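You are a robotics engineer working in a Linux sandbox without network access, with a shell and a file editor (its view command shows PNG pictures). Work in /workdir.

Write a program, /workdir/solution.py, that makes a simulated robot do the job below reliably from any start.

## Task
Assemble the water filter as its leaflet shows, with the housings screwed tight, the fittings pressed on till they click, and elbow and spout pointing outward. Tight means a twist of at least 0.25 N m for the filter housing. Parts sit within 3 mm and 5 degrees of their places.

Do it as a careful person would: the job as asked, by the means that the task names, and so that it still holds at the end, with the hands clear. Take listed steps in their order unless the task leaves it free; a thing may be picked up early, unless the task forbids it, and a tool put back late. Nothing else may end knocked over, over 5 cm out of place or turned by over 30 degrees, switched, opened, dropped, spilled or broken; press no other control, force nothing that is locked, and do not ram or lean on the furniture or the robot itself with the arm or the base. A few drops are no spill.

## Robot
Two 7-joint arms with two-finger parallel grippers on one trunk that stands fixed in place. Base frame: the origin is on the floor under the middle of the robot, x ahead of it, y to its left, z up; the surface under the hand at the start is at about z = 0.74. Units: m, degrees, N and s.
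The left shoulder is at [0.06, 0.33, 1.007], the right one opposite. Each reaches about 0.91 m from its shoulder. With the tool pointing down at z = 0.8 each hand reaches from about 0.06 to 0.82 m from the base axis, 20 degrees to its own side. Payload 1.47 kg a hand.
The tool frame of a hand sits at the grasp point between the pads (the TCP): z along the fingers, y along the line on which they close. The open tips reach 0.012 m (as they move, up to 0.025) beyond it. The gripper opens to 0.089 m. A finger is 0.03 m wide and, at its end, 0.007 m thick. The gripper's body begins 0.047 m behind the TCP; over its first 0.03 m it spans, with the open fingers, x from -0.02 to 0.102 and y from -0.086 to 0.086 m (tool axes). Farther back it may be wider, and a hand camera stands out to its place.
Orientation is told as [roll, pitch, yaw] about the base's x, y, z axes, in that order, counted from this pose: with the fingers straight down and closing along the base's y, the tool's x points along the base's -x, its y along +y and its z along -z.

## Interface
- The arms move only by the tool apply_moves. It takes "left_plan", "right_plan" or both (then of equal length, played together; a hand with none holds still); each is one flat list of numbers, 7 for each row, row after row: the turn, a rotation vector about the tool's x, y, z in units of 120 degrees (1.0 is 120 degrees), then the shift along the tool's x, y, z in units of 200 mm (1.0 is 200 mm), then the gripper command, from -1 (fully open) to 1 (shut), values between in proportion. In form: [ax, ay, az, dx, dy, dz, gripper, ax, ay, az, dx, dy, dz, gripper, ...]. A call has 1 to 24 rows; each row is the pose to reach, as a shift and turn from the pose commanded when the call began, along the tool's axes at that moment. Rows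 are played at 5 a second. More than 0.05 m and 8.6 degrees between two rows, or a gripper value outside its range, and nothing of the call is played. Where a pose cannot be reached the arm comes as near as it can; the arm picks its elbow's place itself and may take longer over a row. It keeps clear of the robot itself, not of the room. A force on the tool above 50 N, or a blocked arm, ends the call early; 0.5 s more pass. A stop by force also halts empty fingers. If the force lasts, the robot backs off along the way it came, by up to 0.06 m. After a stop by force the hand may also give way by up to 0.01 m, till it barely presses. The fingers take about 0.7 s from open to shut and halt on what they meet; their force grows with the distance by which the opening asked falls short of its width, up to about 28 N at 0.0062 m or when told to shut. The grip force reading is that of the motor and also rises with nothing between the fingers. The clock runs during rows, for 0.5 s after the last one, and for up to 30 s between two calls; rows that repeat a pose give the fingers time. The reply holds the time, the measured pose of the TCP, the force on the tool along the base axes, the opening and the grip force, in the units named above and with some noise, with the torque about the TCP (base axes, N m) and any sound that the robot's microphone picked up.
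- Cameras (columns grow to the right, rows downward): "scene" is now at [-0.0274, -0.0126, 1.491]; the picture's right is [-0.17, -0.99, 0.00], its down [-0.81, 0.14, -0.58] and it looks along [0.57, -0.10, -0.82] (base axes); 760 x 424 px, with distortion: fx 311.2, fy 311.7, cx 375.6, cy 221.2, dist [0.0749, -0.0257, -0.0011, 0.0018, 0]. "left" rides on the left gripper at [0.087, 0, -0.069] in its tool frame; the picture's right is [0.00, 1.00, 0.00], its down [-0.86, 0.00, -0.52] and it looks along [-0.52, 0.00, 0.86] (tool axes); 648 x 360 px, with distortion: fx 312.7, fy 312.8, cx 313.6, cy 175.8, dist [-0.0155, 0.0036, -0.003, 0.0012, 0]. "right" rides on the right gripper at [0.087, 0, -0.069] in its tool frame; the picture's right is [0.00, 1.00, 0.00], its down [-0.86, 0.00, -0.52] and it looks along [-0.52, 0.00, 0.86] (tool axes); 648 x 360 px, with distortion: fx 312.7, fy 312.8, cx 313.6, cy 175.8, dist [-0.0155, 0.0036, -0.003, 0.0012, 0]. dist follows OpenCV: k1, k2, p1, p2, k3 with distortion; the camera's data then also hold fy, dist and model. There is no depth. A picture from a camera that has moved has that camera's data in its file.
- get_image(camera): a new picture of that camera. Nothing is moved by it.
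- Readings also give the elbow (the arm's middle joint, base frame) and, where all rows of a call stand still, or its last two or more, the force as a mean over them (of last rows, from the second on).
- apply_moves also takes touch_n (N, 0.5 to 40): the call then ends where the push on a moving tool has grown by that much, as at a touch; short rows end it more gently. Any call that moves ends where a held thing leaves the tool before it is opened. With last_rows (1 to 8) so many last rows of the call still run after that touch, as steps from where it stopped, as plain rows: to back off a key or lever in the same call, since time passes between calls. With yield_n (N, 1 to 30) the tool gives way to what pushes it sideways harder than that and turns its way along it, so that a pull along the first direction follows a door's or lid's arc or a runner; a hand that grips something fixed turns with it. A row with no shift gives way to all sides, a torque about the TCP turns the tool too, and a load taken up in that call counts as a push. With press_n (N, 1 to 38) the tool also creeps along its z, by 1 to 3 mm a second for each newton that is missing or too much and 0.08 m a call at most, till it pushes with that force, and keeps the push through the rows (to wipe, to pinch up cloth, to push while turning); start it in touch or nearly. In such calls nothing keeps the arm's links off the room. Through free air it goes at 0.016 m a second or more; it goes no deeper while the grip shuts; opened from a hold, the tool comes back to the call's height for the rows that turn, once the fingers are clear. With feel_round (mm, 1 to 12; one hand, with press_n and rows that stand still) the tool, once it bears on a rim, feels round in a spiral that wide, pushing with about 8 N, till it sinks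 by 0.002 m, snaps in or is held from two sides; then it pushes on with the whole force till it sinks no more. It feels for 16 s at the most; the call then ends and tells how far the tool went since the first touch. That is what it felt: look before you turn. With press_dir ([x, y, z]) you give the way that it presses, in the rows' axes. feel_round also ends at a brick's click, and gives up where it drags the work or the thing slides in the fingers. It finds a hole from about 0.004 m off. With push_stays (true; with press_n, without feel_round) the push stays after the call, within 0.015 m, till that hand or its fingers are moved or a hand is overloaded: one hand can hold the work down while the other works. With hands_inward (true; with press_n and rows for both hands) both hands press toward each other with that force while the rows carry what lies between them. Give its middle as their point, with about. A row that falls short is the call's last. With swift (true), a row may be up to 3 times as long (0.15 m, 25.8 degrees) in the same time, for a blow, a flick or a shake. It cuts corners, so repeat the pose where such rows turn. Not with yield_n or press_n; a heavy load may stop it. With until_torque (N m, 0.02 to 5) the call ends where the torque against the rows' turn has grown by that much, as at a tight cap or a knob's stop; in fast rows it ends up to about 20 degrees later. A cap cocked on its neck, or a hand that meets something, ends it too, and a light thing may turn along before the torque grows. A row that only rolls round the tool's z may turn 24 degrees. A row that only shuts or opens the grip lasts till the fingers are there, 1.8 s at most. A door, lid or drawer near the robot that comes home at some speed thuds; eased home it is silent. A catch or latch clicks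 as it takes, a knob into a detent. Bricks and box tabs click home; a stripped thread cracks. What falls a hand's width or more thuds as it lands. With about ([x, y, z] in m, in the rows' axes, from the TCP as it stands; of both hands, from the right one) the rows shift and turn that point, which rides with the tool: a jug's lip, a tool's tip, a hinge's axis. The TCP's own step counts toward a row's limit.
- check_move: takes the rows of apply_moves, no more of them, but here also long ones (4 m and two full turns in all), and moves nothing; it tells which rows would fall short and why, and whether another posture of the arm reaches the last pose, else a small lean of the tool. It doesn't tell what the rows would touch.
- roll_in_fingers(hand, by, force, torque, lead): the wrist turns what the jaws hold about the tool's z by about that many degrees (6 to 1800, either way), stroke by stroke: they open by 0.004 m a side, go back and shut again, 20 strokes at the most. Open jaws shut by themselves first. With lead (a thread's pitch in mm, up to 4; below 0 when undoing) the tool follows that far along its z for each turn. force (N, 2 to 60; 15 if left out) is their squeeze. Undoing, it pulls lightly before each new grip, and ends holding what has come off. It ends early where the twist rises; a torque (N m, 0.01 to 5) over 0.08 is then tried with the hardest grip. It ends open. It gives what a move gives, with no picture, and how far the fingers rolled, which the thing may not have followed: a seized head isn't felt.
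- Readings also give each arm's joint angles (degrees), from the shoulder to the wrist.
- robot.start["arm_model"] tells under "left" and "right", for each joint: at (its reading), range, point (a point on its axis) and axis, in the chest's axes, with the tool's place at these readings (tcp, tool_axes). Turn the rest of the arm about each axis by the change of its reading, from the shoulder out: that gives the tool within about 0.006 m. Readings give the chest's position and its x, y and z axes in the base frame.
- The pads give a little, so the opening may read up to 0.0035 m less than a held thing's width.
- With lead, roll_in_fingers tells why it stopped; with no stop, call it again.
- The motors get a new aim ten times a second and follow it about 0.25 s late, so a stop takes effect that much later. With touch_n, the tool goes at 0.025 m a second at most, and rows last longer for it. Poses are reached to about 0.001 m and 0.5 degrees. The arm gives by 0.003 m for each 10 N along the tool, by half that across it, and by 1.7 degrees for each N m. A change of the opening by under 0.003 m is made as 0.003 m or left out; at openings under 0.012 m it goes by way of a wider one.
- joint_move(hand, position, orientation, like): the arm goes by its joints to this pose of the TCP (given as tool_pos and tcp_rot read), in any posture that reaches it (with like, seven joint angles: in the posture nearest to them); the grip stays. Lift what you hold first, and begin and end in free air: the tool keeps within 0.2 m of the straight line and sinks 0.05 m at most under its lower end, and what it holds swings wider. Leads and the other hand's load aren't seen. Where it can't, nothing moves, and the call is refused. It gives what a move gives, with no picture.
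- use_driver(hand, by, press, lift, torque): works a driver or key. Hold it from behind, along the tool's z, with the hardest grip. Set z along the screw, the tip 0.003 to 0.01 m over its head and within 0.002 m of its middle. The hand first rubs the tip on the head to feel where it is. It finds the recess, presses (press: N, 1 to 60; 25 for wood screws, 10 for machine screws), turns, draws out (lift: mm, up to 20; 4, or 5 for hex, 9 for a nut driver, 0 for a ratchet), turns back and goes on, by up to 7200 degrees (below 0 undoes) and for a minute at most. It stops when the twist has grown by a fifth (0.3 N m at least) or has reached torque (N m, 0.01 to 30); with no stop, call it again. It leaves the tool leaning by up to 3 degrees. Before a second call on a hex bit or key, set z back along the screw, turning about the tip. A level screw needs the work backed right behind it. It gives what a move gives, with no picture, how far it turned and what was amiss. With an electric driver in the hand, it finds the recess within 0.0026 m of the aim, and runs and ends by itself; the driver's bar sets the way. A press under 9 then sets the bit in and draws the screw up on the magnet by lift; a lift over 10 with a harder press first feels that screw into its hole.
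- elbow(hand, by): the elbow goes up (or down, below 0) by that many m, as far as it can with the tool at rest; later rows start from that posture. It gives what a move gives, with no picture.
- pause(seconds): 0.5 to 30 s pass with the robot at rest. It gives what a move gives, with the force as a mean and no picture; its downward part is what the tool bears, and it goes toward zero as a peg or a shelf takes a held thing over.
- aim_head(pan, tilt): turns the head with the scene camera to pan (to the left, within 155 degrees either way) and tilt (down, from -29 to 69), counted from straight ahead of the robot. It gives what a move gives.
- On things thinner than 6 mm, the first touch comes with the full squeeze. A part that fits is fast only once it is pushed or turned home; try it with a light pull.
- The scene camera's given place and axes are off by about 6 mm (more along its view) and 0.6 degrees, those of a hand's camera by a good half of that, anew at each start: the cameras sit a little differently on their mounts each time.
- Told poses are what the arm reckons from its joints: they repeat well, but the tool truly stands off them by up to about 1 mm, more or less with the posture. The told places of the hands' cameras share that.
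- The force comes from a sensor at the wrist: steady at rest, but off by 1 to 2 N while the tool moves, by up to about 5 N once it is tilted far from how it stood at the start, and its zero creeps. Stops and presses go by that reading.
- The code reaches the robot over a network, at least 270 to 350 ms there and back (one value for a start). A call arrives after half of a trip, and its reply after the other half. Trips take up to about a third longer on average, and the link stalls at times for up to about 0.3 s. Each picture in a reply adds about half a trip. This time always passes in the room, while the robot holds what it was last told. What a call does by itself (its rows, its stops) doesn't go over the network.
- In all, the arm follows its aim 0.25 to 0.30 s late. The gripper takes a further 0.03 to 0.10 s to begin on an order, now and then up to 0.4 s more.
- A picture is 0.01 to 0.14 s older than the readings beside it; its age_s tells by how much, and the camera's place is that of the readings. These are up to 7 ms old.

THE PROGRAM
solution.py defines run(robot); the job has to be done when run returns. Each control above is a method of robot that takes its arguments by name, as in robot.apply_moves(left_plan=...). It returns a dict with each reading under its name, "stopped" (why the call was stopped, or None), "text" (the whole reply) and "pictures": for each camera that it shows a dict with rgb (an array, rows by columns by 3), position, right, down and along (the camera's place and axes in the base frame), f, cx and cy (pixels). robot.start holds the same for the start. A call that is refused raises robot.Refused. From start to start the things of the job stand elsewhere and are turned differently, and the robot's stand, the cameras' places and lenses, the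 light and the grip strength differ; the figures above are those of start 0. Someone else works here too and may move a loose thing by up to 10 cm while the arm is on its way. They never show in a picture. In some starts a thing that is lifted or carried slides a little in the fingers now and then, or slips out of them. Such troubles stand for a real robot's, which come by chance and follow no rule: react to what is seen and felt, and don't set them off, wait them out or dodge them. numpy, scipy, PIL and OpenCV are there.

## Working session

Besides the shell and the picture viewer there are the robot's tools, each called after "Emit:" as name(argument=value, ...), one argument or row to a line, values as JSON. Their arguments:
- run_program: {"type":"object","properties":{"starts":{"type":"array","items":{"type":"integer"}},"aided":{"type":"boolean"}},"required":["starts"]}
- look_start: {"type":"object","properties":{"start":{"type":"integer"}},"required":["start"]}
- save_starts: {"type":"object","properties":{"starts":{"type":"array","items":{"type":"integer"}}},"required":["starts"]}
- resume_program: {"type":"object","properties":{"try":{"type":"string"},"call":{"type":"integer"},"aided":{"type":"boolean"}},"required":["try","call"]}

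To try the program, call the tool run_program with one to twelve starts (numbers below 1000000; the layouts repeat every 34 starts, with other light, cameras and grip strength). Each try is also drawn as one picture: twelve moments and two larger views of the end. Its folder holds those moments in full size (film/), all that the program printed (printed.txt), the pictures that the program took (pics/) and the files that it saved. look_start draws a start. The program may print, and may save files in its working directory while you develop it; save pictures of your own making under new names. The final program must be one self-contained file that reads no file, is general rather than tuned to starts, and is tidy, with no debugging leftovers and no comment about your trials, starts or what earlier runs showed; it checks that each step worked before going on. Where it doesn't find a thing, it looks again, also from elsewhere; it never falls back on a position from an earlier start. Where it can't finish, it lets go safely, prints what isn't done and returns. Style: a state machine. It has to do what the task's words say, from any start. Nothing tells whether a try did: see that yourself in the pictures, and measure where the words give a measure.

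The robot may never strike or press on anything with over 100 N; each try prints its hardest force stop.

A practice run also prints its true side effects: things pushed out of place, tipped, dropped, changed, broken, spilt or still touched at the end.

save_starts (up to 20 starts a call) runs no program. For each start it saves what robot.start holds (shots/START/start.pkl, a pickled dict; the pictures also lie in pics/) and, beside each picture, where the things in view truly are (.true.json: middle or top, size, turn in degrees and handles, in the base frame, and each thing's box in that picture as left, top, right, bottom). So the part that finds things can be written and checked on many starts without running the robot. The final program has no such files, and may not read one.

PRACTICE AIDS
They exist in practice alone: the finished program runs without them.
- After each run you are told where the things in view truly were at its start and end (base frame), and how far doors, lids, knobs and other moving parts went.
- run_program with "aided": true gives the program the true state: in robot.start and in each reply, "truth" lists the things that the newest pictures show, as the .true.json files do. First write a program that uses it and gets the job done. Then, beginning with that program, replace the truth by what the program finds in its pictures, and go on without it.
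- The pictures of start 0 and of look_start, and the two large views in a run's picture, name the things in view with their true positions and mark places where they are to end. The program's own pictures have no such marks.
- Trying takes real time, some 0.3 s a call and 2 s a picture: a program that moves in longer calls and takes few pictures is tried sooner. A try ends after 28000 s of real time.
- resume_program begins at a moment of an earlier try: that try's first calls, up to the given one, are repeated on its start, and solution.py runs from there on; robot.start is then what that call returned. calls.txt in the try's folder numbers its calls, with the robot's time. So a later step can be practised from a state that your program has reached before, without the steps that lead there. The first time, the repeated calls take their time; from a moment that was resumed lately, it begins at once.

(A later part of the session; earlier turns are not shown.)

```bash
cd /workdir; cat src/65_planner.py; diff <(cat dev/src_v8/[0-9]*.py) solution.py | grep -c '^[<>]'
```

```text
# --------------------------------------------------------------------------------------------
# Planning for one arm
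# --------------------------------------------------------------------------------------------

LIFT, LET_GO, SHUT, NARROW, MOST_LEAN, ELBOW_BULGE = 45.0, 9.0, 2.0, 16.0, 80.0, 115.0
TRUNK = Body("trunk", np.eye(4), [slab(240, 480, 0, 1080, "black"), slab(200, 200, 1080, 1600, "black")])
MARGINS = {"base": 0.7, "ring board": 0.3, "spout board": 0.3, "leaflet": 10, "spout": 4, "trunk": 10}

Goals = namedtuple("Goals", "poses costs height by_sight")  # poses for a part; from how high and how it is lowered
Move = namedtuple("Move", "cost tool joints")
Plan = namedtuple("Plan", "cost grasp pick place")
Strokes = namedtuple("Strokes", "cost tool joints angle")
NO_MOVE = Move(np.inf, None, None)


def backed(tools, distance):
    return tools @ shift(z=-distance)


def lean_cost(tools):
    return (angle_between(tools[..., :3, 2], -Z) / 40) ** 2


def slant_of(grasp):
    """Grasps of one slant differ only in where along the part and how deep they take hold."""
    return grasp.width, *np.round(grasp.tool[:3, :3], 1).flat


def blindness(kind, grasp, upside_down):
    """The cost of a grasp with which the hand's camera has not the place under the held part in
    its picture, or does not see the foot of a tall part from the side."""
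    body, camera = Body(kind, np.eye(4)), grasp.tool @ CAMERA_IN_TOOL
    if upside_down:
        camera = turned_about(camera, turn(X, 180), body.middle)
    _, down, along = point_of(inverse(camera), -25 * Z)
    eye, foot = camera[:3, 3], body.skin[body.skin[:, 2] < 25]
    hidden = body.half[2] > 30 and (angle_between(eye, Z) < 17 or np.mean(body.hides(eye, foot)) > 0.85)
    return 5 * hidden + 3 * (abs(down) > 0.52 * along)


class Planner:
    """Rates and chooses moves of one arm while the other one is parked."""

    def __init__(self, scene, arm):
        self.chain, self.joints, self.table = arm.chain, arm.joints, scene.table
        self.bodies, self.mounted = [TRUNK, *scene.obstacles()], scene.mounted
        self.other = arm.other.chain.bulk(arm.other.parked)[0]

    def gaps(self, spheres, far=20.0, ignore=()):
        """For each row of balls, its gap to each obstacle beyond that obstacle's margin."""
        gaps = [(spheres[..., 2] - spheres[..., 3]).min(1) - TABLE - 0.3,
                (spheres[..., 1] - spheres[..., 3]).min(1) - self.table[0, 1]]
        if len(spheres) == 0:
            return np.zeros((0, 2))
        low, high = (spheres[..., :3] - spheres[..., 3:]).min((0, 1)), (spheres[..., :3] + spheres[..., 3:]).max((0, 1))
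        for body in self.bodies:
            margin, extent = MARGINS.get(body.kind, 2.0), np.abs(body.pose[:3, :3]) @ body.half
            if body not in ignore and (np.abs(body.centre - (low + high) / 2) < (high - low) / 2 + extent + far + margin).all():
                gaps.append(body.ball_gaps(spheres, far + margin).min(1) - margin)
        return np.minimum(np.transpose(gaps), far)

    def link_gaps(self, joints, far=20.0, ignore=()):
        """The least gap of the arm's links and hand from the room and from the other arm."""
        own = self.chain.bulk(joints)
        apart = (norm(own[:, :, None, :3] - self.other[:, :3]) - own[:, :, None, 3] - self.other[:, 3]).min((1, 2))
        from_wall = own[:, 3:7, 1].min(1) - ELBOW_BULGE - self.table[0, 1]
        return np.min([self.gaps(own[:, 4:-3], far + 10, ignore).min(1), apart, from_wall], 0) - 10

    def rate(self, stations, ignore=()):
        """The cost of each of many moves, and the joint angles at which it begins.  A move is a
        list of stations, each with stacks of tool poses and of openings; the first two and the
        last are its farthest.  The costs tell of strained joints and of narrow gaps, and are
        infinite where a move cannot be made."""
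        first, cost = self.chain.solve(stations[0][0])
        postures, crowding = [first], np.zeros(len(cost))
        for tools, _ in stations[1:]:
            live, joints = np.flatnonzero(np.isfinite(cost)), postures[-1].copy()
            if len(live):
                joints[live], miss = self.chain.descend(tools[live], joints[live], 5)
                cost[live] = np.maximum(cost[live], self.chain.strain(joints[live], miss))
                postures.append(joints)
        for tools, openings in stations[::-1]:
            live = np.flatnonzero(np.isfinite(cost + crowding))
            if len(live):
                hands = np.array([hand_balls(opening) for opening in np.broadcast_to(openings, len(cost))[live]])
                gaps = self.gaps(placed_balls(tools[live], hands), 12, ignore)
                crowding[live] = np.maximum(crowding[live], np.where(gaps.min(1) > 0, np.sum((1 - gaps / 12) ** 4, 1) * 2, np.inf))
        live = np.flatnonzero(np.isfinite(cost + crowding))
        if len(live):
            gaps = np.min([np.minimum(self.link_gaps(joints[live]), 20) for joints in postures[:2] + postures[2:][-1:]], 0)
            cost[live] += np.where(gaps > 0, 3 * (1 - gaps / 20) ** 2, np.inf)
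        return cost + crowding, first

    def travel_cost(self, joints, start):
        return np.abs(joints - start).max(-1) / 400

    def lift_for(self, body):
        """How far a part has to rise to be clear of the seated parts that stand in it."""
        inside = [other for other in self.mounted if body.gap(other.centre[None])[0] < 0]
        return max([LIFT, *(other.centre[2] + other.half[2] + 12 - body.bottom for other in inside)])

    def rate_picks(self, body, tools, widths, openings, lift=LIFT):
        cost, joints = self.rate([(backed(tools, HOVER), openings), (raised(tools, lift), widths), (raised(tools, lift / 2), widths),
                                  (backed(tools, 35), openings), (backed(tools, 15), openings), (tools, widths), (tools, openings)], [body])
        return cost + self.travel_cost(joints, self.joints), joints

    def rate_rests(self, body, poses, slants):
        """How hard it would be to take a part from each of some resting poses.  Grasps of the given
        slants are tried first, at their costs, then those that come most nearly from its top."""
        def liking(grasp):
            return grasp.cost + slants.get(slant_of(grasp), 12 + 3 * lean_cost(grasp.tool))

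        cost, grasps = np.full(len(poses), np.inf), sorted(grasps_of(body.kind), key=liking)
        for facing in np.unique(np.round(poses[:, 2, :3], 1), axis=0):
            alike, usable = np.flatnonzero(norm(poses[:, 2, :3] - facing) < 0.1), {}
            for grasp in grasps:
                tool = poses[alike[0]] @ grasp.tool
                if tool[2, 2] < -0.45 and abs(tool[2, 1]) < 0.1 and slant_of(grasp) not in usable:
                    hand = placed_balls(tool, hand_balls(grasp.width))
                    if (hand[:, 2] - hand[:, 3]).min() > moved(poses[alike[0]], body.skin)[:, 2].min() + 0.5:
                        usable[slant_of(grasp)] = grasp
                if len(usable) == 4:
                    break
            for grasp in usable.values():
                tools = poses[alike] @ grasp.tool
                effort = self.rate_picks(body, tools, grasp.width, grasp.opening)[0] + lean_cost(tools)
                cost[alike] = np.minimum(cost[alike], effort + liking(grasp))
        return cost

    def best_place(self, body, grasp, goals, start):
        """The best way to lower a held part to one of some goals, let go and draw back."""
        tools = goals.poses @ grasp.tool
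        upright = angle_between(tools[:, :3, 2], -Z) < MOST_LEAN
        if not upright.any():
            return NO_MOVE
        tools, extra = tools[upright], np.broadcast_to(goals.costs, len(upright))[upright]
        if goals.by_sight:
            extra = extra + blindness(body.kind, grasp, goals.poses[upright][0, 2, 2] < 0)
        lowering = [(raised(tools, goals.height * share), grasp.width) for share in (1, 0.66, 0.33, 0)]
        leaving = [(backed(tools, distance), grasp.width + LET_GO) for distance in (HOVER, 30, 12, 0)]
        cost, joints = self.rate([station for pair in zip(lowering, leaving) for station in pair], [body])
        cost = cost + extra + lean_cost(tools) + self.travel_cost(joints, start)
        return Move(cost.min(), tools[cost.argmin()], joints[cost.argmin()])

    def rate_slants(self, body, goals):
        """The slants of grasp with which a part can be set at one of some goals, and their costs."""
        costs, tries = {}, Counter()
        for grasp in sorted(grasps_of(body.kind), key=lambda grasp: grasp.cost):
            slant = slant_of(grasp)
            if slant not in costs and tries[slant] < 3:
                tries[slant] += 1
                cost = self.best_place(body, grasp, goals, self.joints).cost
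                costs.update({slant: cost} if np.isfinite(cost) else {})
        return costs

    def best_plan(self, body, goals, barred, spoiled, limit):
        """The best grasp with which a part can be picked up and set at one of some goals, if it
        costs less than a limit.  Tool poses like the barred ones, and spoiled slants, cost more."""
        grasps, best = grasps_of(body.kind), Plan(limit, None, None, None)
        pose, spins = body.pose, np.eye(4)[None]
        if body.kind not in SIDED:
            spins = turn(Z, azimuth_of(pose[2]) + np.arange(0, 360, 15))
        local, slants = np.array([grasp.tool for grasp in grasps]), [slant_of(grasp) for grasp in grasps]
        tools = (pose @ spins)[None] @ local[:, None]
        leans = np.degrees(np.arccos(np.clip(-(local[:, :3, 2] @ goals.poses[:, 2, :3].T).min(1, initial=1), -1, 1)))
        hope = np.array([[grasp.cost + 1.5 * spoiled[slant]] for grasp, slant in zip(grasps, slants)])
        hope = hope + lean_cost(tools) + (tools[..., 2, 1] / 0.3) ** 2
        bound = hope + np.where(leans < MOST_LEAN, (leans / 40) ** 2, np.inf)[:, None]
        bound[(tools[..., 2, 2] > -0.4) | (np.abs(tools[..., 2, 1]) > 0.75)] = np.inf
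        for tool in barred:
            bound += 3 * ((norm(tools[..., :3, 3] - tool[:3, 3]) < 12) & (np.sum(tools[..., :3, :3] * tool[:3, :3], (-1, -2)) > 2.8))
        places, tries = {}, Counter()
        while bound.min() + 0.7 < best.cost:
            batch = np.argsort(bound, None)[:min(200, np.isfinite(bound).sum())]
            numbers, sides = np.unravel_index(batch, bound.shape)
            widths, openings = np.array([grasps[number][1:3] for number in numbers]).T
            costs, joints = self.rate_picks(body, tools[numbers, sides], widths, openings, self.lift_for(body))
            hopes, bound[numbers, sides] = costs + bound[numbers, sides], np.inf
            for i in np.argsort(hopes):
                number, pick = numbers[i], Move(costs[i], tools[numbers[i], sides[i]], joints[i])
                key = grasps[number].tool.tobytes()
                if hopes[i] + 0.2 < best.cost and key not in places and tries[slants[number]] < 8:
                    places[key] = self.best_place(body, grasps[number], goals, pick.joints)
                    tries[slants[number]] += 1
                total = hopes[i] - (leans[number] / 40) ** 2 + places.get(key, NO_MOVE).cost
                if total < best.cost:
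                    best = Plan(total, grasps[number], pick, places[key])
            bound[[tries[slant] == 8 for slant in slants]] = np.inf
        return best if best.grasp else None

    def best_strokes(self, housing):
        """The grasp on a housing's band that allows the longest, easiest turns."""
        best, headings = Strokes(np.inf, None, None, 0), -np.arange(0, 540, 7.5)
        for lean in (0, 12, -12, 24, -24, 36, -36):
            if abs(lean) / 8 + 1 > best.cost:
                break
            tools = housing.pose @ shift(z=105.5) @ turn(Z, headings) @ turn(Y, lean) @ TOOL_DOWN @ shift(z=14 - tip_depth(56))
            cost, joints = self.rate([(tools, 68), (raised(tools, -THREAD_DEPTH), 68), (raised(tools, -THREAD_DEPTH), 56)], [housing])
            entry, _ = self.rate([(backed(tools, distance), 68) for distance in (40, 20, 0)], [housing])
            smooth = (np.abs(np.diff(joints, axis=0)).max(1) < 20) & (np.abs(joints[1:, 6]) < 140) & (np.abs(joints[:-1, 6]) < 140)
            for first, steps in itertools.product(range(48), (4, 6, 8, 12, 16, 20, 24)):
                total = abs(lean) / 8 + 24 / steps + cost[first:first + steps + 1].max() + 0.2 * entry[first]
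                if smooth[first:first + steps].all() and total < best.cost:
                    best = Strokes(total, tools[first], joints[first], 7.5 * steps)
        return best

    def rate_shifts(self, body, shifts):
        """How good it would be to push a part along each of some vectors: not into other things or
        toward the table's edge, but to where it has room and is within easy reach."""
        points = moved(body.pose, body.skin)
        points = balls(points[points[:, 2] > body.bottom + 3], 0)
        gaps = [self.gaps(placed_balls(frame(origin=shifts * share), points), 30, [body])[:, 1:].min(1) for share in (0, 0.3, 0.6, 1)]
        ends = body.centre + shifts
        far, brink = norm((ends - self.chain.shoulder)[:, :2]) - 650, self.table[0, 0] + 100 - ends[:, 0]
        jam = np.maximum(np.minimum(gaps[0], 0) - np.min(gaps, 0), 0)
        return jam + (30 - gaps[-1]) / 6 + np.maximum(far, 0) / 12 + np.maximum(brink, 0) / 8

    def best_shove(self, body, seed):
        """The best of many random ways to push a part aside with the tips of the shut fingers."""
        rng, count = np.random.default_rng(seed), 4000
        length = 35 + np.clip(norm((body.centre - self.chain.shoulder)[:2]) - 700, 0, 45)
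        ways, numbers = circle(24), rng.integers(24, size=count)
        tools = turn(Z, rng.uniform(0, 360, count)) @ turn(Y, rng.uniform(-60, 60, count)) @ TOOL_DOWN
        tips = moved(tools, grid((-15, 15), [0], [tip_depth(SHUT)]))
        contacts = rng.choice(moved(body.pose, body.skin), count)
        places = contacts - 3 * Z - tips[np.arange(count), tips[..., 2].argmin(1)]
        starts = frame(origin=places - ways[numbers] * rng.uniform(10, 40, (count, 1))) @ tools
        ends = frame(origin=places + ways[numbers] * length) @ tools
        sweep = [(starts + (ends - starts) * share, SHUT) for share in np.linspace(0, 1, 7)]
        cost, joints = self.rate([(backed(starts, distance), SHUT) for distance in (HOVER, 40, 25, 12, 0)])
        live = np.flatnonzero(np.isfinite(cost))
        cost[live] += self.rate([(backed(ends[live], distance), SHUT) for distance in (HOVER, 25)]
                                + [(poses[live], SHUT) for poses, _ in sweep], [body])[0]
        aside = np.abs(np.cross(contacts - body.centre, ways[numbers])[:, 2]) / body.reach
        high = np.maximum(contacts[:, 2] - min(body.centre[2], body.bottom + 15), 0) / (body.centre[2] - body.bottom)
        cost += self.rate_shifts(body, ways * length)[numbers] + lean_cost(tools) + 3 * (aside + high)
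        best = cost.argmin()
        return Plan(cost[best], Grasp(inverse(body.pose) @ starts[best], SHUT, SHUT, 0),
                    Move(0, starts[best], joints[best]), Move(0, ends[best], None))

    def best_view(self, target, distance, earlier):
        """The best place from which to look at a point, away from the eyes of earlier views."""
        poses = grid(np.arange(0, 360, 15), (12, 24, 36, 48))
        tools = looking_at(target, distance, *poses.T)
        cost, joints = self.rate([(tools, FULL_OPENING), (raised(tools, -30), FULL_OPENING)])
        eyes = point_of(tools, CAMERA_IN_TOOL[:3, 3])
        for body in self.bodies:
            cost = cost + 2 * body.hides(target + 12 * Z, eyes) * (body.gap((target + 12 * Z)[None]) > 0)
        for eye in earlier:
            cost = cost + 6 * np.maximum(0, 1 - angle_between(eyes - target, eye - target) / 45)
        cost = cost + 3 * self.travel_cost(joints, self.joints) + lean_cost(tools)
        return Move(cost.min(), tools[cost.argmin()], joints[cost.argmin()])

    def clearance(self, joints, spheres, far, loaded):
        """The room around the arm and around some balls in its tool frame, for a stack of postures.
        A load is kept over the table.  The robot itself keeps the links off its trunk."""
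        tools = self.chain.forward(joints)[0]
        gaps = np.minimum(self.gaps(placed_balls(tools, spheres), far).min(1), self.link_gaps(joints, far, [TRUNK]))
        return np.minimum(gaps, tools[:, 0, 3] - self.table[0, 0] - far) if loaded else gaps

    def way_stations(self, goal):
        """Postures by which a way may go: above and behind the straight line, and around its ends."""
        shares, inward, up = grid((0, 0.5, 1), (0, 70, 170), (25, 60, 110, 180, 270)).T[..., None]
        seeds = self.joints + shares * (goal - self.joints)
        steps = unit((self.chain.shoulder - self.chain.forward(seeds)[0][:, :3, 3]) * (1, 1, 0)) * inward + Z * up
        seeds = np.vstack([seeds, np.repeat([self.joints, goal], 8, 0)])
        tools = frame(origin=np.vstack([steps, np.tile(45 * circle(8) + 15 * Z, (2, 1))])) @ self.chain.forward(seeds)[0]
        joints, miss = self.chain.descend(tools, seeds)
        return joints[(miss < 1) & ((joints > self.chain.limits[:, 0] + 3) & (joints < self.chain.limits[:, 1] - 3)).all(1)]

    def route(self, goal, spheres, room, loaded):
        """Postures through which the arm can go to a goal in straight lines of its joints, with
        this much room except near the ends."""
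        def has_room(joints, places):
            away = norm(places[:, None] - ends)
            leaving = end_gaps - 1.5 + 0.2 * np.maximum(away - 25, 0) - np.clip(away / 10, 0, 0.3 * np.maximum(end_gaps, 0))
            return self.clearance(joints, spheres, room, loaded) > np.minimum(leaving.min(1), room - 0.1)

        def passable(a, b):
            joints = np.linspace(nodes[a], nodes[b], 4 + int(np.abs(nodes[a] - nodes[b]).max() / 4))
            way = self.chain.forward(joints)[0][:, :3, 3]
            aside = norm(way - np.linspace(way[0], way[-1], len(way)))
            return aside.max() < 160 and way[:, 2].min() > min(way[[0, -1], 2]) - 35 and has_room(joints, way).all()

        nodes = np.vstack([self.joints, goal, self.way_stations(goal)])
        places = self.chain.forward(nodes)[0][:, :3, 3]
        ends, end_gaps = places[:2], self.clearance(nodes[:2], spheres, room, loaded)
        lengths = 150 + norm(places[:, None] - places) + np.abs(nodes[:, None] - nodes).max(2)
        queue, left = [(0.0, 0.0, [0])], {0, 1, *np.flatnonzero(has_room(nodes, places))}
        while queue:
            _, so_far, path = heapq.heappop(queue)
            if path[-1] in left and (len(path) == 1 or passable(*path[-2:])):
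                if path[-1] == 1:
                    return nodes[path[1:]]
                left.remove(path[-1])
                for node in left:
                    length = so_far + lengths[path[-1], node]
                    heapq.heappush(queue, (length + lengths[node, 1] * (node != 1), length, path + [node]))
        return None

    def stretches(self, goal, spheres, loaded):
        """The roomiest route to a goal, or None, as the last posture of each of its stretches and
        whether that stretch is narrow."""
        routes = (self.route(goal, spheres, room, loaded) for room in (35, 20, 8, 1))
        route, found = next((route for route in routes if route is not None), None), []
        if route is None:
            return None
        for start, end in itertools.pairwise([self.joints, *route]):
            way = np.linspace(start, end, 4 + int(np.abs(end - start).max() / 2))
            narrow = self.clearance(way, spheres, NARROW, False) < NARROW - 0.1
            narrow = ndimage.binary_closing(np.pad(narrow[:-1] | narrow[1:], 3), iterations=3)[3:-3]
            found += [(way[i + 1], narrow[i]) for i in range(len(narrow)) if i + 1 == len(narrow) or narrow[i] != narrow[i + 1]]
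        return found
123
```

Emit:
run_program(
  starts=[286,287,288,289,290,291,292,293,294,295,296,297],
  aided=false,
)

```text
start 286: the program ran to its end; ended at 1515 s after 702 calls; force stops 0; side effects: none; picture: runs/040_start286/film.png
truly, at the start (base frame, m): filter base middle [0.58, 0.121, 0.771], turned -176.0 degrees; sealing ring middle [0.52, 0.442, 0.758], turned -90.0 degrees; sediment cartridge middle [0.661, 0.353, 0.798], turned -13.0 degrees; cartridge plug middle [0.707, 0.418, 0.763], turned -122.0 degrees; sealing ring middle [0.52, 0.355, 0.758], turned -90.0 degrees; carbon cartridge middle [0.492, 0.549, 0.79], turned -169.0 degrees; cartridge plug middle [0.64, 0.29, 0.762], turned 82.0 degrees; sealing ring middle [0.52, 0.268, 0.758], turned -90.0 degrees; resin cartridge middle [0.445, 0.475, 0.79], turned 45.0 degrees; cartridge plug middle [0.738, -0.021, 0.755], turned 91.0 degrees; filter housing middle [0.412, -0.054, 0.768], turned 82.0 degrees; filter housing middle [0.674, -0.294, 0.776], turned 110.0 degrees; filter housing middle [0.769, -0.101, 0.768], turned 15.0 degrees; inlet elbow middle [0.49, -0.449, 0.749], turned 144.0 degrees; pressure gauge middle [0.584, -0.194, 0.765], turned -74.0 degrees; flow knob middle [0.462, -0.116, 0.752], turned -93.0 degrees
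truly, at the end (base frame, m): filter base middle [0.577, 0.118, 0.771], turned -176.0 degrees; sealing ring middle [0.493, 0.079, 0.778], turned -117.0 degrees; sediment cartridge middle [0.667, 0.092, 0.826], turned -19.0 degrees; cartridge plug middle [0.666, 0.092, 0.879], turned -126.0 degrees; sealing ring middle [0.579, 0.086, 0.778], turned -108.0 degrees; carbon cartridge middle [0.58, 0.086, 0.826], turned -178.0 degrees; cartridge plug middle [0.58, 0.086, 0.879], turned 100.0 degrees; sealing ring middle [0.666, 0.092, 0.778], turned -61.0 degrees; resin cartridge middle [0.493, 0.079, 0.826], turned 41.0 degrees; cartridge plug middle [0.494, 0.079, 0.879], turned 120.0 degrees; filter housing middle [0.666, 0.093, 0.843], turned 71.0 degrees; filter housing middle [0.58, 0.086, 0.843], turned -98.0 degrees; filter housing middle [0.493, 0.079, 0.843], turned -76.0 degrees; inlet elbow middle [0.69, 0.177, 0.792], turned -175.0 degrees; pressure gauge middle [0.613, 0.171, 0.793], turned -79.0 degrees; flow knob middle [0.538, 0.165, 0.788], turned -73.0 degrees
The filter is assembled.

start 287: the program ran to its end; ended at 1425 s after 672 calls; force stops 0; side effects: none; picture: runs/040_start287/film.png
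truly, at the start (base frame, m): filter base middle [0.499, -0.119, 0.771], turned -91.0 degrees; sealing ring middle [0.412, 0.296, 0.758], turned -92.0 degrees; sediment cartridge middle [0.552, 0.197, 0.798], turned 18.0 degrees; cartridge plug middle [0.465, 0.195, 0.762], turned 157.0 degrees; sealing ring middle [0.41, 0.209, 0.758], turned -92.0 degrees; carbon cartridge middle [0.358, -0.053, 0.79], turned -77.0 degrees; cartridge plug middle [0.611, 0.267, 0.763], turned 91.0 degrees; sealing ring middle [0.408, 0.122, 0.758], turned -92.0 degrees; resin cartridge middle [0.618, 0.041, 0.79], turned -21.0 degrees; cartridge plug middle [0.337, 0.165, 0.755], turned -140.0 degrees; filter housing middle [0.369, -0.243, 0.768], turned 62.0 degrees; filter housing middle [0.59, -0.427, 0.776], turned -143.0 degrees; filter housing middle [0.541, -0.545, 0.772], turned -89.0 degrees; inlet elbow middle [0.329, -0.118, 0.749], turned -132.0 degrees; pressure gauge middle [0.53, -0.353, 0.765], turned 13.0 degrees; flow knob middle [0.332, -0.404, 0.752], turned -75.0 degrees
truly, at the end (base frame, m): filter base middle [0.493, -0.117, 0.771], turned -90.0 degrees; sealing ring middle [0.525, -0.204, 0.778], turned 76.0 degrees; sediment cartridge middle [0.524, -0.03, 0.826], turned -17.0 degrees; cartridge plug middle [0.525, -0.116, 0.879], turned 139.0 degrees; sealing ring middle [0.525, -0.117, 0.778], turned -138.0 degrees; carbon cartridge middle [0.525, -0.117, 0.826], turned -109.0 degrees; cartridge plug middle [0.526, -0.203, 0.879], turned 13.0 degrees; sealing ring middle [0.524, -0.03, 0.778], turned -117.0 degrees; resin cartridge middle [0.526, -0.204, 0.826], turned 5.0 degrees; cartridge plug middle [0.525, -0.03, 0.879], turned -87.0 degrees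; filter housing middle [0.525, -0.03, 0.843], turned 125.0 degrees; filter housing middle [0.525, -0.117, 0.843], turned -67.0 degrees; filter housing middle [0.526, -0.204, 0.843], turned -60.0 degrees; inlet elbow middle [0.442, -0.001, 0.792], turned -87.0 degrees; pressure gauge middle [0.443, -0.078, 0.793], turned 93.0 degrees; flow knob middle [0.443, -0.153, 0.788], turned 54.0 degrees
While in 'check': the plug is not seen where it was put
While in 'check': the plug is not seen where it was put
The filter is assembled.

start 288: the program ran to its end; ended at 1619 s after 751 calls; force stops 0; side effects: none; picture: runs/040_start288/film.png
truly, at the start (base frame, m): filter base middle [0.66, 0.002, 0.771], turned -98.0 degrees; sealing ring middle [0.513, 0.388, 0.758], turned -90.0 degrees; sediment cartridge middle [0.693, 0.261, 0.798], turned 71.0 degrees; cartridge plug middle [0.598, 0.371, 0.765], turned -90.0 degrees; sealing ring middle [0.512, 0.301, 0.758], turned -90.0 degrees; carbon cartridge middle [0.52, 0.046, 0.79], turned -146.0 degrees; cartridge plug middle [0.597, 0.301, 0.765], turned -90.0 degrees; sealing ring middle [0.512, 0.214, 0.758], turned -90.0 degrees; resin cartridge middle [0.813, 0.404, 0.758], turned -86.0 degrees; cartridge plug middle [0.669, 0.434, 0.756], turned -75.0 degrees; filter housing middle [0.456, -0.153, 0.768], turned -180.0 degrees; filter housing middle [0.679, -0.337, 0.776], turned -62.0 degrees; filter housing middle [0.55, -0.456, 0.772], turned -88.0 degrees; inlet elbow middle [0.661, -0.19, 0.757], turned 17.0 degrees; pressure gauge middle [0.534, -0.256, 0.765], turned -152.0 degrees; flow knob middle [0.457, 0.053, 0.752], turned -47.0 degrees
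truly, at the end (base frame, m): filter base middle [0.657, 0.001, 0.771], turned -98.0 degrees; sealing ring middle [0.676, -0.09, 0.778], turned 51.0 degrees; sediment cartridge middle [0.702, 0.082, 0.826], turned 49.0 degrees; cartridge plug middle [0.702, 0.082, 0.879], turned 180.0 degrees; sealing ring middle [0.702, 0.082, 0.778], turned -61.0 degrees; carbon cartridge middle [0.689, -0.004, 0.826], turned -94.0 degrees; cartridge plug middle [0.69, -0.004, 0.879], turned -92.0 degrees; sealing ring middle [0.688, -0.004, 0.778], turned -99.0 degrees; resin cartridge middle [0.677, -0.09, 0.826], turned 112.0 degrees; cartridge plug middle [0.677, -0.09, 0.879], turned -178.0 degrees; filter housing middle [0.676, -0.09, 0.843], turned 161.0 degrees; filter housing middle [0.689, -0.004, 0.843], turned -122.0 degrees; filter housing middle [0.702, 0.082, 0.843], turned -155.0 degrees; inlet elbow middle [0.625, 0.124, 0.792], turned -98.0 degrees; pressure gauge middle [0.614, 0.047, 0.793], turned -169.0 degrees; flow knob middle [0.603, -0.027, 0.788], turned -116.0 degrees
While in 'check': the plug is not seen where it was put
The filter is assembled.

start 289: the program ran to its end; ended at 1624 s after 727 calls; force stops 0; side effects: none; picture: runs/040_start289/film.png
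truly, at the start (base frame, m): filter base middle [0.61, 0.04, 0.771], turned -1.0 degrees; sealing ring middle [0.586, 0.43, 0.758], turned -88.0 degrees; sediment cartridge middle [0.742, 0.357, 0.798], turned 68.0 degrees; cartridge plug middle [0.671, 0.415, 0.765], turned -88.0 degrees; sealing ring middle [0.588, 0.343, 0.758], turned -88.0 degrees; carbon cartridge middle [0.66, 0.557, 0.79], turned -90.0 degrees; cartridge plug middle [0.707, 0.292, 0.762], turned 166.0 degrees; sealing ring middle [0.591, 0.256, 0.758], turned -88.0 degrees; resin cartridge middle [0.89, 0.504, 0.79], turned -73.0 degrees; cartridge plug middle [0.528, 0.16, 0.755], turned 168.0 degrees; filter housing middle [0.71, -0.43, 0.768], turned -94.0 degrees; filter housing middle [0.732, -0.25, 0.776], turned 93.0 degrees; filter housing middle [0.779, -0.062, 0.768], turned 96.0 degrees; inlet elbow middle [0.491, -0.261, 0.749], turned 97.0 degrees; pressure gauge middle [0.596, -0.22, 0.765], turned 66.0 degrees; flow knob middle [0.595, -0.083, 0.752], turned -13.0 degrees
truly, at the end (base frame, m): filter base middle [0.609, 0.042, 0.771], turned 0.0 degrees; sealing ring middle [0.522, 0.074, 0.778], turned -132.0 degrees; sediment cartridge middle [0.522, 0.074, 0.826], turned -9.0 degrees; cartridge plug middle [0.61, 0.074, 0.879], turned -151.0 degrees; sealing ring middle [0.61, 0.074, 0.778], turned -114.0 degrees; carbon cartridge middle [0.61, 0.074, 0.826], turned -177.0 degrees; cartridge plug middle [0.576, 0.034, 0.791], turned -123.0 degrees; sealing ring middle [0.696, 0.073, 0.778], turned -67.0 degrees; resin cartridge middle [0.696, 0.073, 0.826], turned -131.0 degrees; cartridge plug middle [0.696, 0.073, 0.879], turned -142.0 degrees; filter housing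 middle [0.696, 0.073, 0.843], turned -115.0 degrees; filter housing middle [0.609, 0.074, 0.843], turned -100.0 degrees; filter housing middle [0.522, 0.074, 0.843], turned 123.0 degrees; inlet elbow middle [0.492, -0.008, 0.792], turned 0.0 degrees; pressure gauge middle [0.569, -0.008, 0.793], turned 137.0 degrees; flow knob middle [0.644, -0.009, 0.788], turned -14.0 degrees
The filter is assembled.

start 290: the program ran to its end; ended at 1518 s after 692 calls; force stops 0; side effects: none; picture: runs/040_start290/film.png
truly, at the start (base frame, m): filter base middle [0.484, 0.005, 0.771], turned -100.0 degrees; sealing ring middle [0.42, 0.392, 0.758], turned -90.0 degrees; sediment cartridge middle [0.567, 0.305, 0.798], turned -13.0 degrees; cartridge plug middle [0.505, 0.375, 0.765], turned -90.0 degrees; sealing ring middle [0.42, 0.305, 0.758], turned -90.0 degrees; carbon cartridge middle [0.335, 0.125, 0.79], turned 46.0 degrees; cartridge plug middle [0.505, 0.305, 0.765], turned -90.0 degrees; sealing ring middle [0.42, 0.218, 0.758], turned -90.0 degrees; resin cartridge middle [0.639, 0.072, 0.79], turned 34.0 degrees; cartridge plug middle [0.401, 0.463, 0.755], turned 31.0 degrees; filter housing middle [0.629, -0.194, 0.775], turned 60.0 degrees; filter housing middle [0.6, -0.295, 0.81], turned -90.0 degrees; filter housing middle [0.507, -0.564, 0.768], turned 55.0 degrees; inlet elbow middle [0.628, -0.017, 0.749], turned 105.0 degrees; pressure gauge middle [0.407, -0.312, 0.765], turned -173.0 degrees; flow knob middle [0.374, -0.467, 0.752], turned -79.0 degrees
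truly, at the end (base frame, m): filter base middle [0.481, 0.007, 0.771], turned -100.0 degrees; sealing ring middle [0.499, -0.084, 0.778], turned -92.0 degrees; sediment cartridge middle [0.528, 0.087, 0.826], turned -49.0 degrees; cartridge plug middle [0.528, 0.087, 0.879], turned -117.0 degrees; sealing ring middle [0.528, 0.087, 0.778], turned -144.0 degrees; carbon cartridge middle [0.513, 0.001, 0.826], turned 44.0 degrees; cartridge plug middle [0.513, 0.001, 0.879], turned -152.0 degrees; sealing ring middle [0.513, 0.001, 0.778], turned -145.0 degrees; resin cartridge middle [0.498, -0.084, 0.826], turned -2.0 degrees; cartridge plug middle [0.499, -0.084, 0.879], turned -89.0 degrees; filter housing middle [0.498, -0.084, 0.843], turned -78.0 degrees; filter housing middle [0.513, 0.002, 0.843], turned -41.0 degrees; filter housing middle [0.527, 0.087, 0.843], turned -115.0 degrees; inlet elbow middle [0.452, 0.131, 0.792], turned -101.0 degrees; pressure gauge middle [0.439, 0.055, 0.793], turned -105.0 degrees; flow knob middle [0.426, -0.019, 0.788], turned 89.0 degrees
The filter is assembled.

start 291: the program ran to its end; ended at 1731 s after 776 calls; force stops 0; side effects: none; picture: runs/040_start291/film.png
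truly, at the start (base frame, m): filter base middle [0.645, 0.024, 0.771], turned -87.0 degrees; sealing ring middle [0.506, 0.417, 0.758], turned -93.0 degrees; sediment cartridge middle [0.675, 0.304, 0.798], turned -23.0 degrees; cartridge plug middle [0.676, 0.371, 0.763], turned -159.0 degrees; sealing ring middle [0.501, 0.33, 0.758], turned -93.0 degrees; carbon cartridge middle [0.464, 0.139, 0.79], turned -130.0 degrees; cartridge plug middle [0.616, 0.278, 0.762], turned -5.0 degrees; sealing ring middle [0.497, 0.243, 0.758], turned -93.0 degrees; resin cartridge middle [0.768, 0.152, 0.79], turned 75.0 degrees; cartridge plug middle [0.451, 0.036, 0.755], turned 118.0 degrees; filter housing middle [0.698, -0.214, 0.775], turned 12.0 degrees; filter housing middle [0.634, -0.284, 0.776], turned -9.0 degrees; filter housing middle [0.628, -0.588, 0.768], turned 84.0 degrees; inlet elbow middle [0.491, -0.182, 0.757], turned 150.0 degrees; pressure gauge middle [0.562, -0.232, 0.765], turned 129.0 degrees; flow knob middle [0.493, -0.377, 0.76], turned -84.0 degrees
truly, at the end (base frame, m): filter base middle [0.642, 0.027, 0.771], turned -87.0 degrees; sealing ring middle [0.668, 0.115, 0.778], turned -122.0 degrees; sediment cartridge middle [0.669, 0.115, 0.826], turned -46.0 degrees; cartridge plug middle [0.669, 0.116, 0.879], turned 154.0 degrees; sealing ring middle [0.679, -0.058, 0.778], turned 66.0 degrees; carbon cartridge middle [0.675, 0.028, 0.826], turned -167.0 degrees; cartridge plug middle [0.675, 0.029, 0.879], turned -33.0 degrees; sealing ring middle [0.674, 0.029, 0.778], turned -57.0 degrees; resin cartridge middle [0.68, -0.058, 0.826], turned 38.0 degrees; cartridge plug middle [0.68, -0.058, 0.879], turned 132.0 degrees;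 filter housing middle [0.674, 0.029, 0.843], turned 158.0 degrees; filter housing middle [0.679, -0.058, 0.843], turned 161.0 degrees; filter housing middle [0.669, 0.115, 0.843], turned 93.0 degrees; inlet elbow middle [0.585, 0.14, 0.792], turned -86.0 degrees; pressure gauge middle [0.59, 0.064, 0.793], turned -157.0 degrees; flow knob middle [0.594, -0.011, 0.788], turned 18.0 degrees
While in 'check': the plug is not seen where it was put
The filter is assembled.

start 292: the program ran to its end; ended at 1577 s after 739 calls; force stops 0; side effects: none; picture: runs/040_start292/film.png
truly, at the start (base frame, m): filter base middle [0.668, 0.021, 0.771], turned 98.0 degrees; sealing ring middle [0.57, 0.392, 0.758], turned -90.0 degrees; sediment cartridge middle [0.745, 0.305, 0.798], turned -90.0 degrees; cartridge plug middle [0.655, 0.375, 0.765], turned -90.0 degrees; sealing ring middle [0.57, 0.305, 0.758], turned -90.0 degrees; carbon cartridge middle [0.481, 0.279, 0.79], turned 152.0 degrees; cartridge plug middle [0.655, 0.305, 0.765], turned -90.0 degrees; sealing ring middle [0.57, 0.218, 0.758], turned -90.0 degrees; resin cartridge middle [0.764, 0.49, 0.758], turned -176.0 degrees; cartridge plug middle [0.536, 0.087, 0.755], turned -156.0 degrees; filter housing middle [0.551, -0.433, 0.774], turned -90.0 degrees; filter housing middle [0.726, -0.3, 0.776], turned 45.0 degrees; filter housing middle [0.633, -0.156, 0.768], turned 89.0 degrees; inlet elbow middle [0.82, -0.024, 0.749], turned -125.0 degrees; pressure gauge middle [0.568, -0.35, 0.765], turned -40.0 degrees; flow knob middle [0.485, -0.326, 0.752], turned 74.0 degrees
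truly, at the end (base frame, m): filter base middle [0.661, 0.02, 0.771], turned 98.0 degrees; sealing ring middle [0.617, 0.102, 0.778], turned -123.0 degrees; sediment cartridge middle [0.642, -0.07, 0.826], turned -108.0 degrees; cartridge plug middle [0.617, 0.101, 0.879], turned -135.0 degrees; sealing ring middle [0.641, -0.07, 0.778], turned -98.0 degrees; carbon cartridge middle [0.63, 0.016, 0.826], turned -175.0 degrees; cartridge plug middle [0.642, -0.071, 0.879], turned -131.0 degrees; sealing ring middle [0.63, 0.016, 0.778], turned -89.0 degrees; resin cartridge middle [0.617, 0.102, 0.826], turned 27.0 degrees; cartridge plug middle [0.629, 0.016, 0.879], turned 179.0 degrees; filter housing middle [0.642, -0.07, 0.843], turned 142.0 degrees; filter housing middle [0.617, 0.102, 0.843], turned 163.0 degrees; filter housing middle [0.629, 0.016, 0.843], turned 149.0 degrees; inlet elbow middle [0.727, -0.089, 0.792], turned 98.0 degrees; pressure gauge middle [0.716, -0.012, 0.793], turned -19.0 degrees; flow knob middle [0.706, 0.062, 0.788], turned 2.0 degrees
While in 'check': the plug is not seen where it was put
The filter is assembled.

start 293: the program ran to its end; ended at 1537 s after 744 calls; force stops 0; side effects: none; picture: runs/040_start293/film.png
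truly, at the start (base frame, m): filter base middle [0.566, 0.016, 0.771], turned -91.0 degrees; sealing ring middle [0.47, 0.392, 0.758], turned -90.0 degrees; sediment cartridge middle [0.645, 0.305, 0.798], turned -90.0 degrees; cartridge plug middle [0.555, 0.375, 0.765], turned -90.0 degrees; sealing ring middle [0.47, 0.305, 0.758], turned -90.0 degrees; carbon cartridge middle [0.413, 0.111, 0.79], turned 23.0 degrees; cartridge plug middle [0.555, 0.305, 0.765], turned -90.0 degrees; sealing ring middle [0.47, 0.218, 0.758], turned -90.0 degrees; resin cartridge middle [0.542, 0.5, 0.758], turned -179.0 degrees; cartridge plug middle [0.659, 0.232, 0.763], turned 94.0 degrees; filter housing middle [0.441, -0.391, 0.775], turned -123.0 degrees; filter housing middle [0.561, -0.237, 0.776], turned -12.0 degrees; filter housing middle [0.666, -0.441, 0.772], turned -91.0 degrees; inlet elbow middle [0.526, -0.471, 0.749], turned 94.0 degrees; pressure gauge middle [0.478, -0.262, 0.765], turned 51.0 degrees; flow knob middle [0.359, -0.279, 0.752], turned -47.0 degrees
truly, at the end (base frame, m): filter base middle [0.565, 0.016, 0.771], turned -91.0 degrees; sealing ring middle [0.598, 0.102, 0.778], turned -86.0 degrees; sediment cartridge middle [0.598, 0.102, 0.826], turned -126.0 degrees; cartridge plug middle [0.596, -0.072, 0.879], turned 163.0 degrees; sealing ring middle [0.595, -0.072, 0.778], turned -61.0 degrees; carbon cartridge middle [0.597, 0.015, 0.826], turned -10.0 degrees; cartridge plug middle [0.597, 0.014, 0.879], turned -159.0 degrees; sealing ring middle [0.597, 0.015, 0.778], turned -145.0 degrees; resin cartridge middle [0.596, -0.071, 0.826], turned -178.0 degrees; cartridge plug middle [0.598, 0.102, 0.879], turned -58.0 degrees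; filter housing middle [0.596, -0.072, 0.843], turned -175.0 degrees; filter housing middle [0.597, 0.015, 0.843], turned -175.0 degrees; filter housing middle [0.598, 0.102, 0.843], turned 159.0 degrees; inlet elbow middle [0.517, 0.134, 0.792], turned -91.0 degrees; pressure gauge middle [0.516, 0.057, 0.793], turned 48.0 degrees; flow knob middle [0.514, -0.018, 0.788], turned 113.0 degrees
While in 'grasp': the fingers closed to 0 mm on the plug
While in 'reach': things near the plug are not where they were
The filter is assembled.

start 294: the program ran to its end; ended at 1546 s after 708 calls; force stops 0; side effects: none; picture: runs/040_start294/film.png
truly, at the start (base frame, m): filter base middle [0.52, 0.005, 0.771], turned -90.0 degrees; sealing ring middle [0.434, 0.383, 0.758], turned -88.0 degrees; sediment cartridge middle [0.576, 0.288, 0.798], turned -5.0 degrees; cartridge plug middle [0.604, 0.368, 0.763], turned -175.0 degrees; sealing ring middle [0.438, 0.296, 0.758], turned -88.0 degrees; carbon cartridge middle [0.652, 0.051, 0.79], turned 104.0 degrees; cartridge plug middle [0.523, 0.3, 0.765], turned -88.0 degrees; sealing ring middle [0.441, 0.209, 0.758], turned -88.0 degrees; resin cartridge middle [0.47, 0.502, 0.79], turned -143.0 degrees; cartridge plug middle [0.376, 0.259, 0.755], turned -167.0 degrees; filter housing middle [0.347, -0.152, 0.772], turned 107.0 degrees; filter housing middle [0.577, -0.308, 0.776], turned 4.0 degrees; filter housing middle [0.678, -0.407, 0.768], turned 38.0 degrees; inlet elbow middle [0.373, 0.057, 0.749], turned 168.0 degrees; pressure gauge middle [0.476, -0.25, 0.765], turned 61.0 degrees; flow knob middle [0.559, -0.454, 0.754], turned -167.0 degrees
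truly, at the end (base frame, m): filter base middle [0.514, 0.003, 0.771], turned -90.0 degrees; sealing ring middle [0.547, 0.09, 0.778], turned -114.0 degrees; sediment cartridge middle [0.547, 0.09, 0.826], turned -39.0 degrees; cartridge plug middle [0.547, 0.09, 0.879], turned 158.0 degrees; sealing ring middle [0.544, -0.083, 0.778], turned -169.0 degrees; carbon cartridge middle [0.546, 0.003, 0.826], turned 80.0 degrees; cartridge plug middle [0.546, -0.084, 0.879], turned -78.0 degrees; sealing ring middle [0.546, 0.003, 0.778], turned -92.0 degrees; resin cartridge middle [0.545, -0.084, 0.826], turned 98.0 degrees; cartridge plug middle [0.546, 0.003, 0.879], turned 100.0 degrees; filter housing middle [0.546, 0.003, 0.843], turned 153.0 degrees; filter housing middle [0.546, 0.09, 0.843], turned 154.0 degrees; filter housing middle [0.545, -0.084, 0.843], turned -70.0 degrees; inlet elbow middle [0.465, 0.121, 0.792], turned -91.0 degrees; pressure gauge middle [0.464, 0.044, 0.793], turned 99.0 degrees; flow knob middle [0.463, -0.031, 0.788], turned -157.0 degrees
The filter is assembled.

start 295: the program ran to its end; ended at 1797 s after 811 calls; force stops 0; side effects: none; picture: runs/040_start295/film.png
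truly, at the start (base frame, m): filter base middle [0.473, -0.035, 0.771], turned 0.0 degrees; sealing ring middle [0.424, 0.38, 0.758], turned -94.0 degrees; sediment cartridge middle [0.596, 0.24, 0.798], turned 113.0 degrees; cartridge plug middle [0.58, 0.336, 0.763], turned 68.0 degrees; sealing ring middle [0.418, 0.293, 0.758], turned -94.0 degrees; carbon cartridge middle [0.328, 0.315, 0.79], turned -172.0 degrees; cartridge plug middle [0.531, 0.255, 0.762], turned -134.0 degrees; sealing ring middle [0.412, 0.206, 0.758], turned -94.0 degrees; resin cartridge middle [0.686, 0.46, 0.79], turned 134.0 degrees; cartridge plug middle [0.392, 0.076, 0.755], turned 5.0 degrees; filter housing middle [0.68, -0.397, 0.768], turned 88.0 degrees; filter housing middle [0.583, -0.349, 0.776], turned -88.0 degrees; filter housing middle [0.458, -0.469, 0.768], turned 162.0 degrees; inlet elbow middle [0.336, -0.431, 0.749], turned 102.0 degrees; pressure gauge middle [0.484, -0.258, 0.765], turned -121.0 degrees; flow knob middle [0.34, -0.242, 0.752], turned -75.0 degrees
truly, at the end (base frame, m): filter base middle [0.472, -0.033, 0.771], turned -1.0 degrees; sealing ring middle [0.386, 0.0, 0.778], turned -105.0 degrees; sediment cartridge middle [0.386, 0.0, 0.826], turned 99.0 degrees; cartridge plug middle [0.386, 0.0, 0.879], turned 59.0 degrees; sealing ring middle [0.472, -0.002, 0.778], turned -107.0 degrees; carbon cartridge middle [0.472, -0.001, 0.826], turned -152.0 degrees; cartridge plug middle [0.472, -0.001, 0.879], turned -157.0 degrees; sealing ring middle [0.559, -0.002, 0.778], turned -78.0 degrees; resin cartridge middle [0.559, -0.002, 0.826], turned 121.0 degrees; cartridge plug middle [0.56, -0.002, 0.879], turned -28.0 degrees; filter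 housing middle [0.472, -0.001, 0.843], turned 78.0 degrees; filter housing middle [0.559, -0.002, 0.843], turned -71.0 degrees; filter housing middle [0.385, 0.0, 0.843], turned -118.0 degrees; inlet elbow middle [0.354, -0.082, 0.792], turned 1.0 degrees; pressure gauge middle [0.431, -0.082, 0.793], turned 142.0 degrees; flow knob middle [0.506, -0.083, 0.788], turned -113.0 degrees
While in 'align': the spout met something over its seat
While in 'insert': the spout stops 11 mm over its place
While in 'align': the spout met something over its seat
While in 'align': the spout met something over its seat
While in 'align': the spout met something over its seat
While in 'grasp': the fingers closed to 0 mm on the spout
While in 'grasp': the fingers closed to 0 mm on the spout
While in 'align': the spout has shifted in the fingers
The filter is assembled.

start 296: the program ran to its end; ended at 1763 s after 854 calls; force stops 0; side effects: none; picture: runs/040_start296/film.png
truly, at the start (base frame, m): filter base middle [0.555, -0.104, 0.771], turned -91.0 degrees; sealing ring middle [0.42, 0.292, 0.758], turned -90.0 degrees; sediment cartridge middle [0.567, 0.207, 0.798], turned 167.0 degrees; cartridge plug middle [0.587, 0.146, 0.763], turned 19.0 degrees; sealing ring middle [0.42, 0.205, 0.758], turned -90.0 degrees; carbon cartridge middle [0.402, 0.378, 0.79], turned -23.0 degrees; cartridge plug middle [0.59, 0.274, 0.763], turned 64.0 degrees; sealing ring middle [0.42, 0.118, 0.758], turned -90.0 degrees; resin cartridge middle [0.495, 0.402, 0.79], turned -58.0 degrees; cartridge plug middle [0.376, 0.028, 0.755], turned -34.0 degrees; filter housing middle [0.387, -0.147, 0.768], turned -107.0 degrees; filter housing middle [0.596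, -0.406, 0.776], turned 47.0 degrees; filter housing middle [0.335, -0.479, 0.768], turned -145.0 degrees; inlet elbow middle [0.346, -0.541, 0.749], turned -3.0 degrees; pressure gauge middle [0.486, -0.336, 0.765], turned 104.0 degrees; flow knob middle [0.552, -0.298, 0.76], turned -6.0 degrees
truly, at the end (base frame, m): filter base middle [0.557, -0.104, 0.771], turned -91.0 degrees; sealing ring middle [0.587, -0.191, 0.778], turned -87.0 degrees; sediment cartridge middle [0.59, -0.018, 0.826], turned 147.0 degrees; cartridge plug middle [0.59, -0.017, 0.879], turned 5.0 degrees; sealing ring middle [0.589, -0.105, 0.778], turned -136.0 degrees; carbon cartridge middle [0.589, -0.105, 0.826], turned -134.0 degrees; cartridge plug middle [0.589, -0.105, 0.879], turned -52.0 degrees; sealing ring middle [0.59, -0.017, 0.778], turned -124.0 degrees; resin cartridge middle [0.587, -0.191, 0.826], turned 115.0 degrees; cartridge plug middle [0.587, -0.19, 0.879], turned -50.0 degrees; filter housing middle [0.59, -0.017, 0.843], turned -175.0 degrees; filter housing middle [0.587, -0.191, 0.843], turned -72.0 degrees; filter housing middle [0.589, -0.104, 0.843], turned -98.0 degrees; inlet elbow middle [0.508, 0.014, 0.792], turned -89.0 degrees; pressure gauge middle [0.507, -0.063, 0.793], turned 118.0 degrees; flow knob middle [0.506, -0.138, 0.788], turned 45.0 degrees
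While in 'grasp': the fingers closed to 0 mm on the plug
While in 'reach': things near the plug are not where they were
While in 'check': the plug is not seen where it was put
While in 'reach': things near the plug are not where they were
While in 'carry': the held thing left the tool
While in 'carry': the held thing left the tool
The filter is assembled.

start 297: the program ran to its end; ended at 1675 s after 752 calls; force stops 0; side effects: none; picture: runs/040_start297/film.png
truly, at the start (base frame, m): filter base middle [0.605, 0.02, 0.771], turned -80.0 degrees; sealing ring middle [0.57, 0.392, 0.758], turned -90.0 degrees; sediment cartridge middle [0.755, 0.354, 0.798], turned 137.0 degrees; cartridge plug middle [0.655, 0.375, 0.765], turned -90.0 degrees; sealing ring middle [0.57, 0.305, 0.758], turned -90.0 degrees; carbon cartridge middle [0.79, 0.131, 0.758], turned -164.0 degrees; cartridge plug middle [0.734, 0.239, 0.763], turned -84.0 degrees; sealing ring middle [0.57, 0.218, 0.758], turned -90.0 degrees; resin cartridge middle [0.687, 0.54, 0.79], turned -64.0 degrees; cartridge plug middle [0.471, 0.077, 0.755], turned 105.0 degrees; filter housing middle [0.608, -0.186, 0.775], turned 100.0 degrees; filter housing middle [0.732, -0.294, 0.81], turned -90.0 degrees; filter housing middle [0.567, -0.577, 0.768], turned 15.0 degrees; inlet elbow middle [0.829, -0.47, 0.749], turned 128.0 degrees; pressure gauge middle [0.589, -0.329, 0.765], turned -80.0 degrees; flow knob middle [0.681, -0.221, 0.76], turned 122.0 degrees
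truly, at the end (base frame, m): filter base middle [0.605, 0.019, 0.771], turned -81.0 degrees; sealing ring middle [0.623, 0.111, 0.778], turned -122.0 degrees; sediment cartridge middle [0.623, 0.11, 0.826], turned 136.0 degrees; cartridge plug middle [0.623, 0.11, 0.879], turned -128.0 degrees; sealing ring middle [0.649, -0.062, 0.778], turned -1.0 degrees; carbon cartridge middle [0.636, 0.024, 0.826], turned -162.0 degrees; cartridge plug middle [0.65, -0.061, 0.879], turned -161.0 degrees; sealing ring middle [0.636, 0.024, 0.778], turned -140.0 degrees; resin cartridge middle [0.65, -0.061, 0.826], turned -156.0 degrees; cartridge plug middle [0.636, 0.024, 0.879], turned 132.0 degrees; filter housing middle [0.636, 0.024, 0.843], turned 133.0 degrees; filter housing middle [0.65, -0.062, 0.843], turned -69.0 degrees; filter housing middle [0.623, 0.11, 0.843], turned -153.0 degrees; inlet elbow middle [0.537, 0.127, 0.792], turned -80.0 degrees; pressure gauge middle [0.549, 0.051, 0.793], turned -48.0 degrees; flow knob middle [0.561, -0.023, 0.788], turned 111.0 degrees
While in 'carry': the right arm has no free way
While in 'reach': things near the elbow are not where they were
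The filter is assembled.
```

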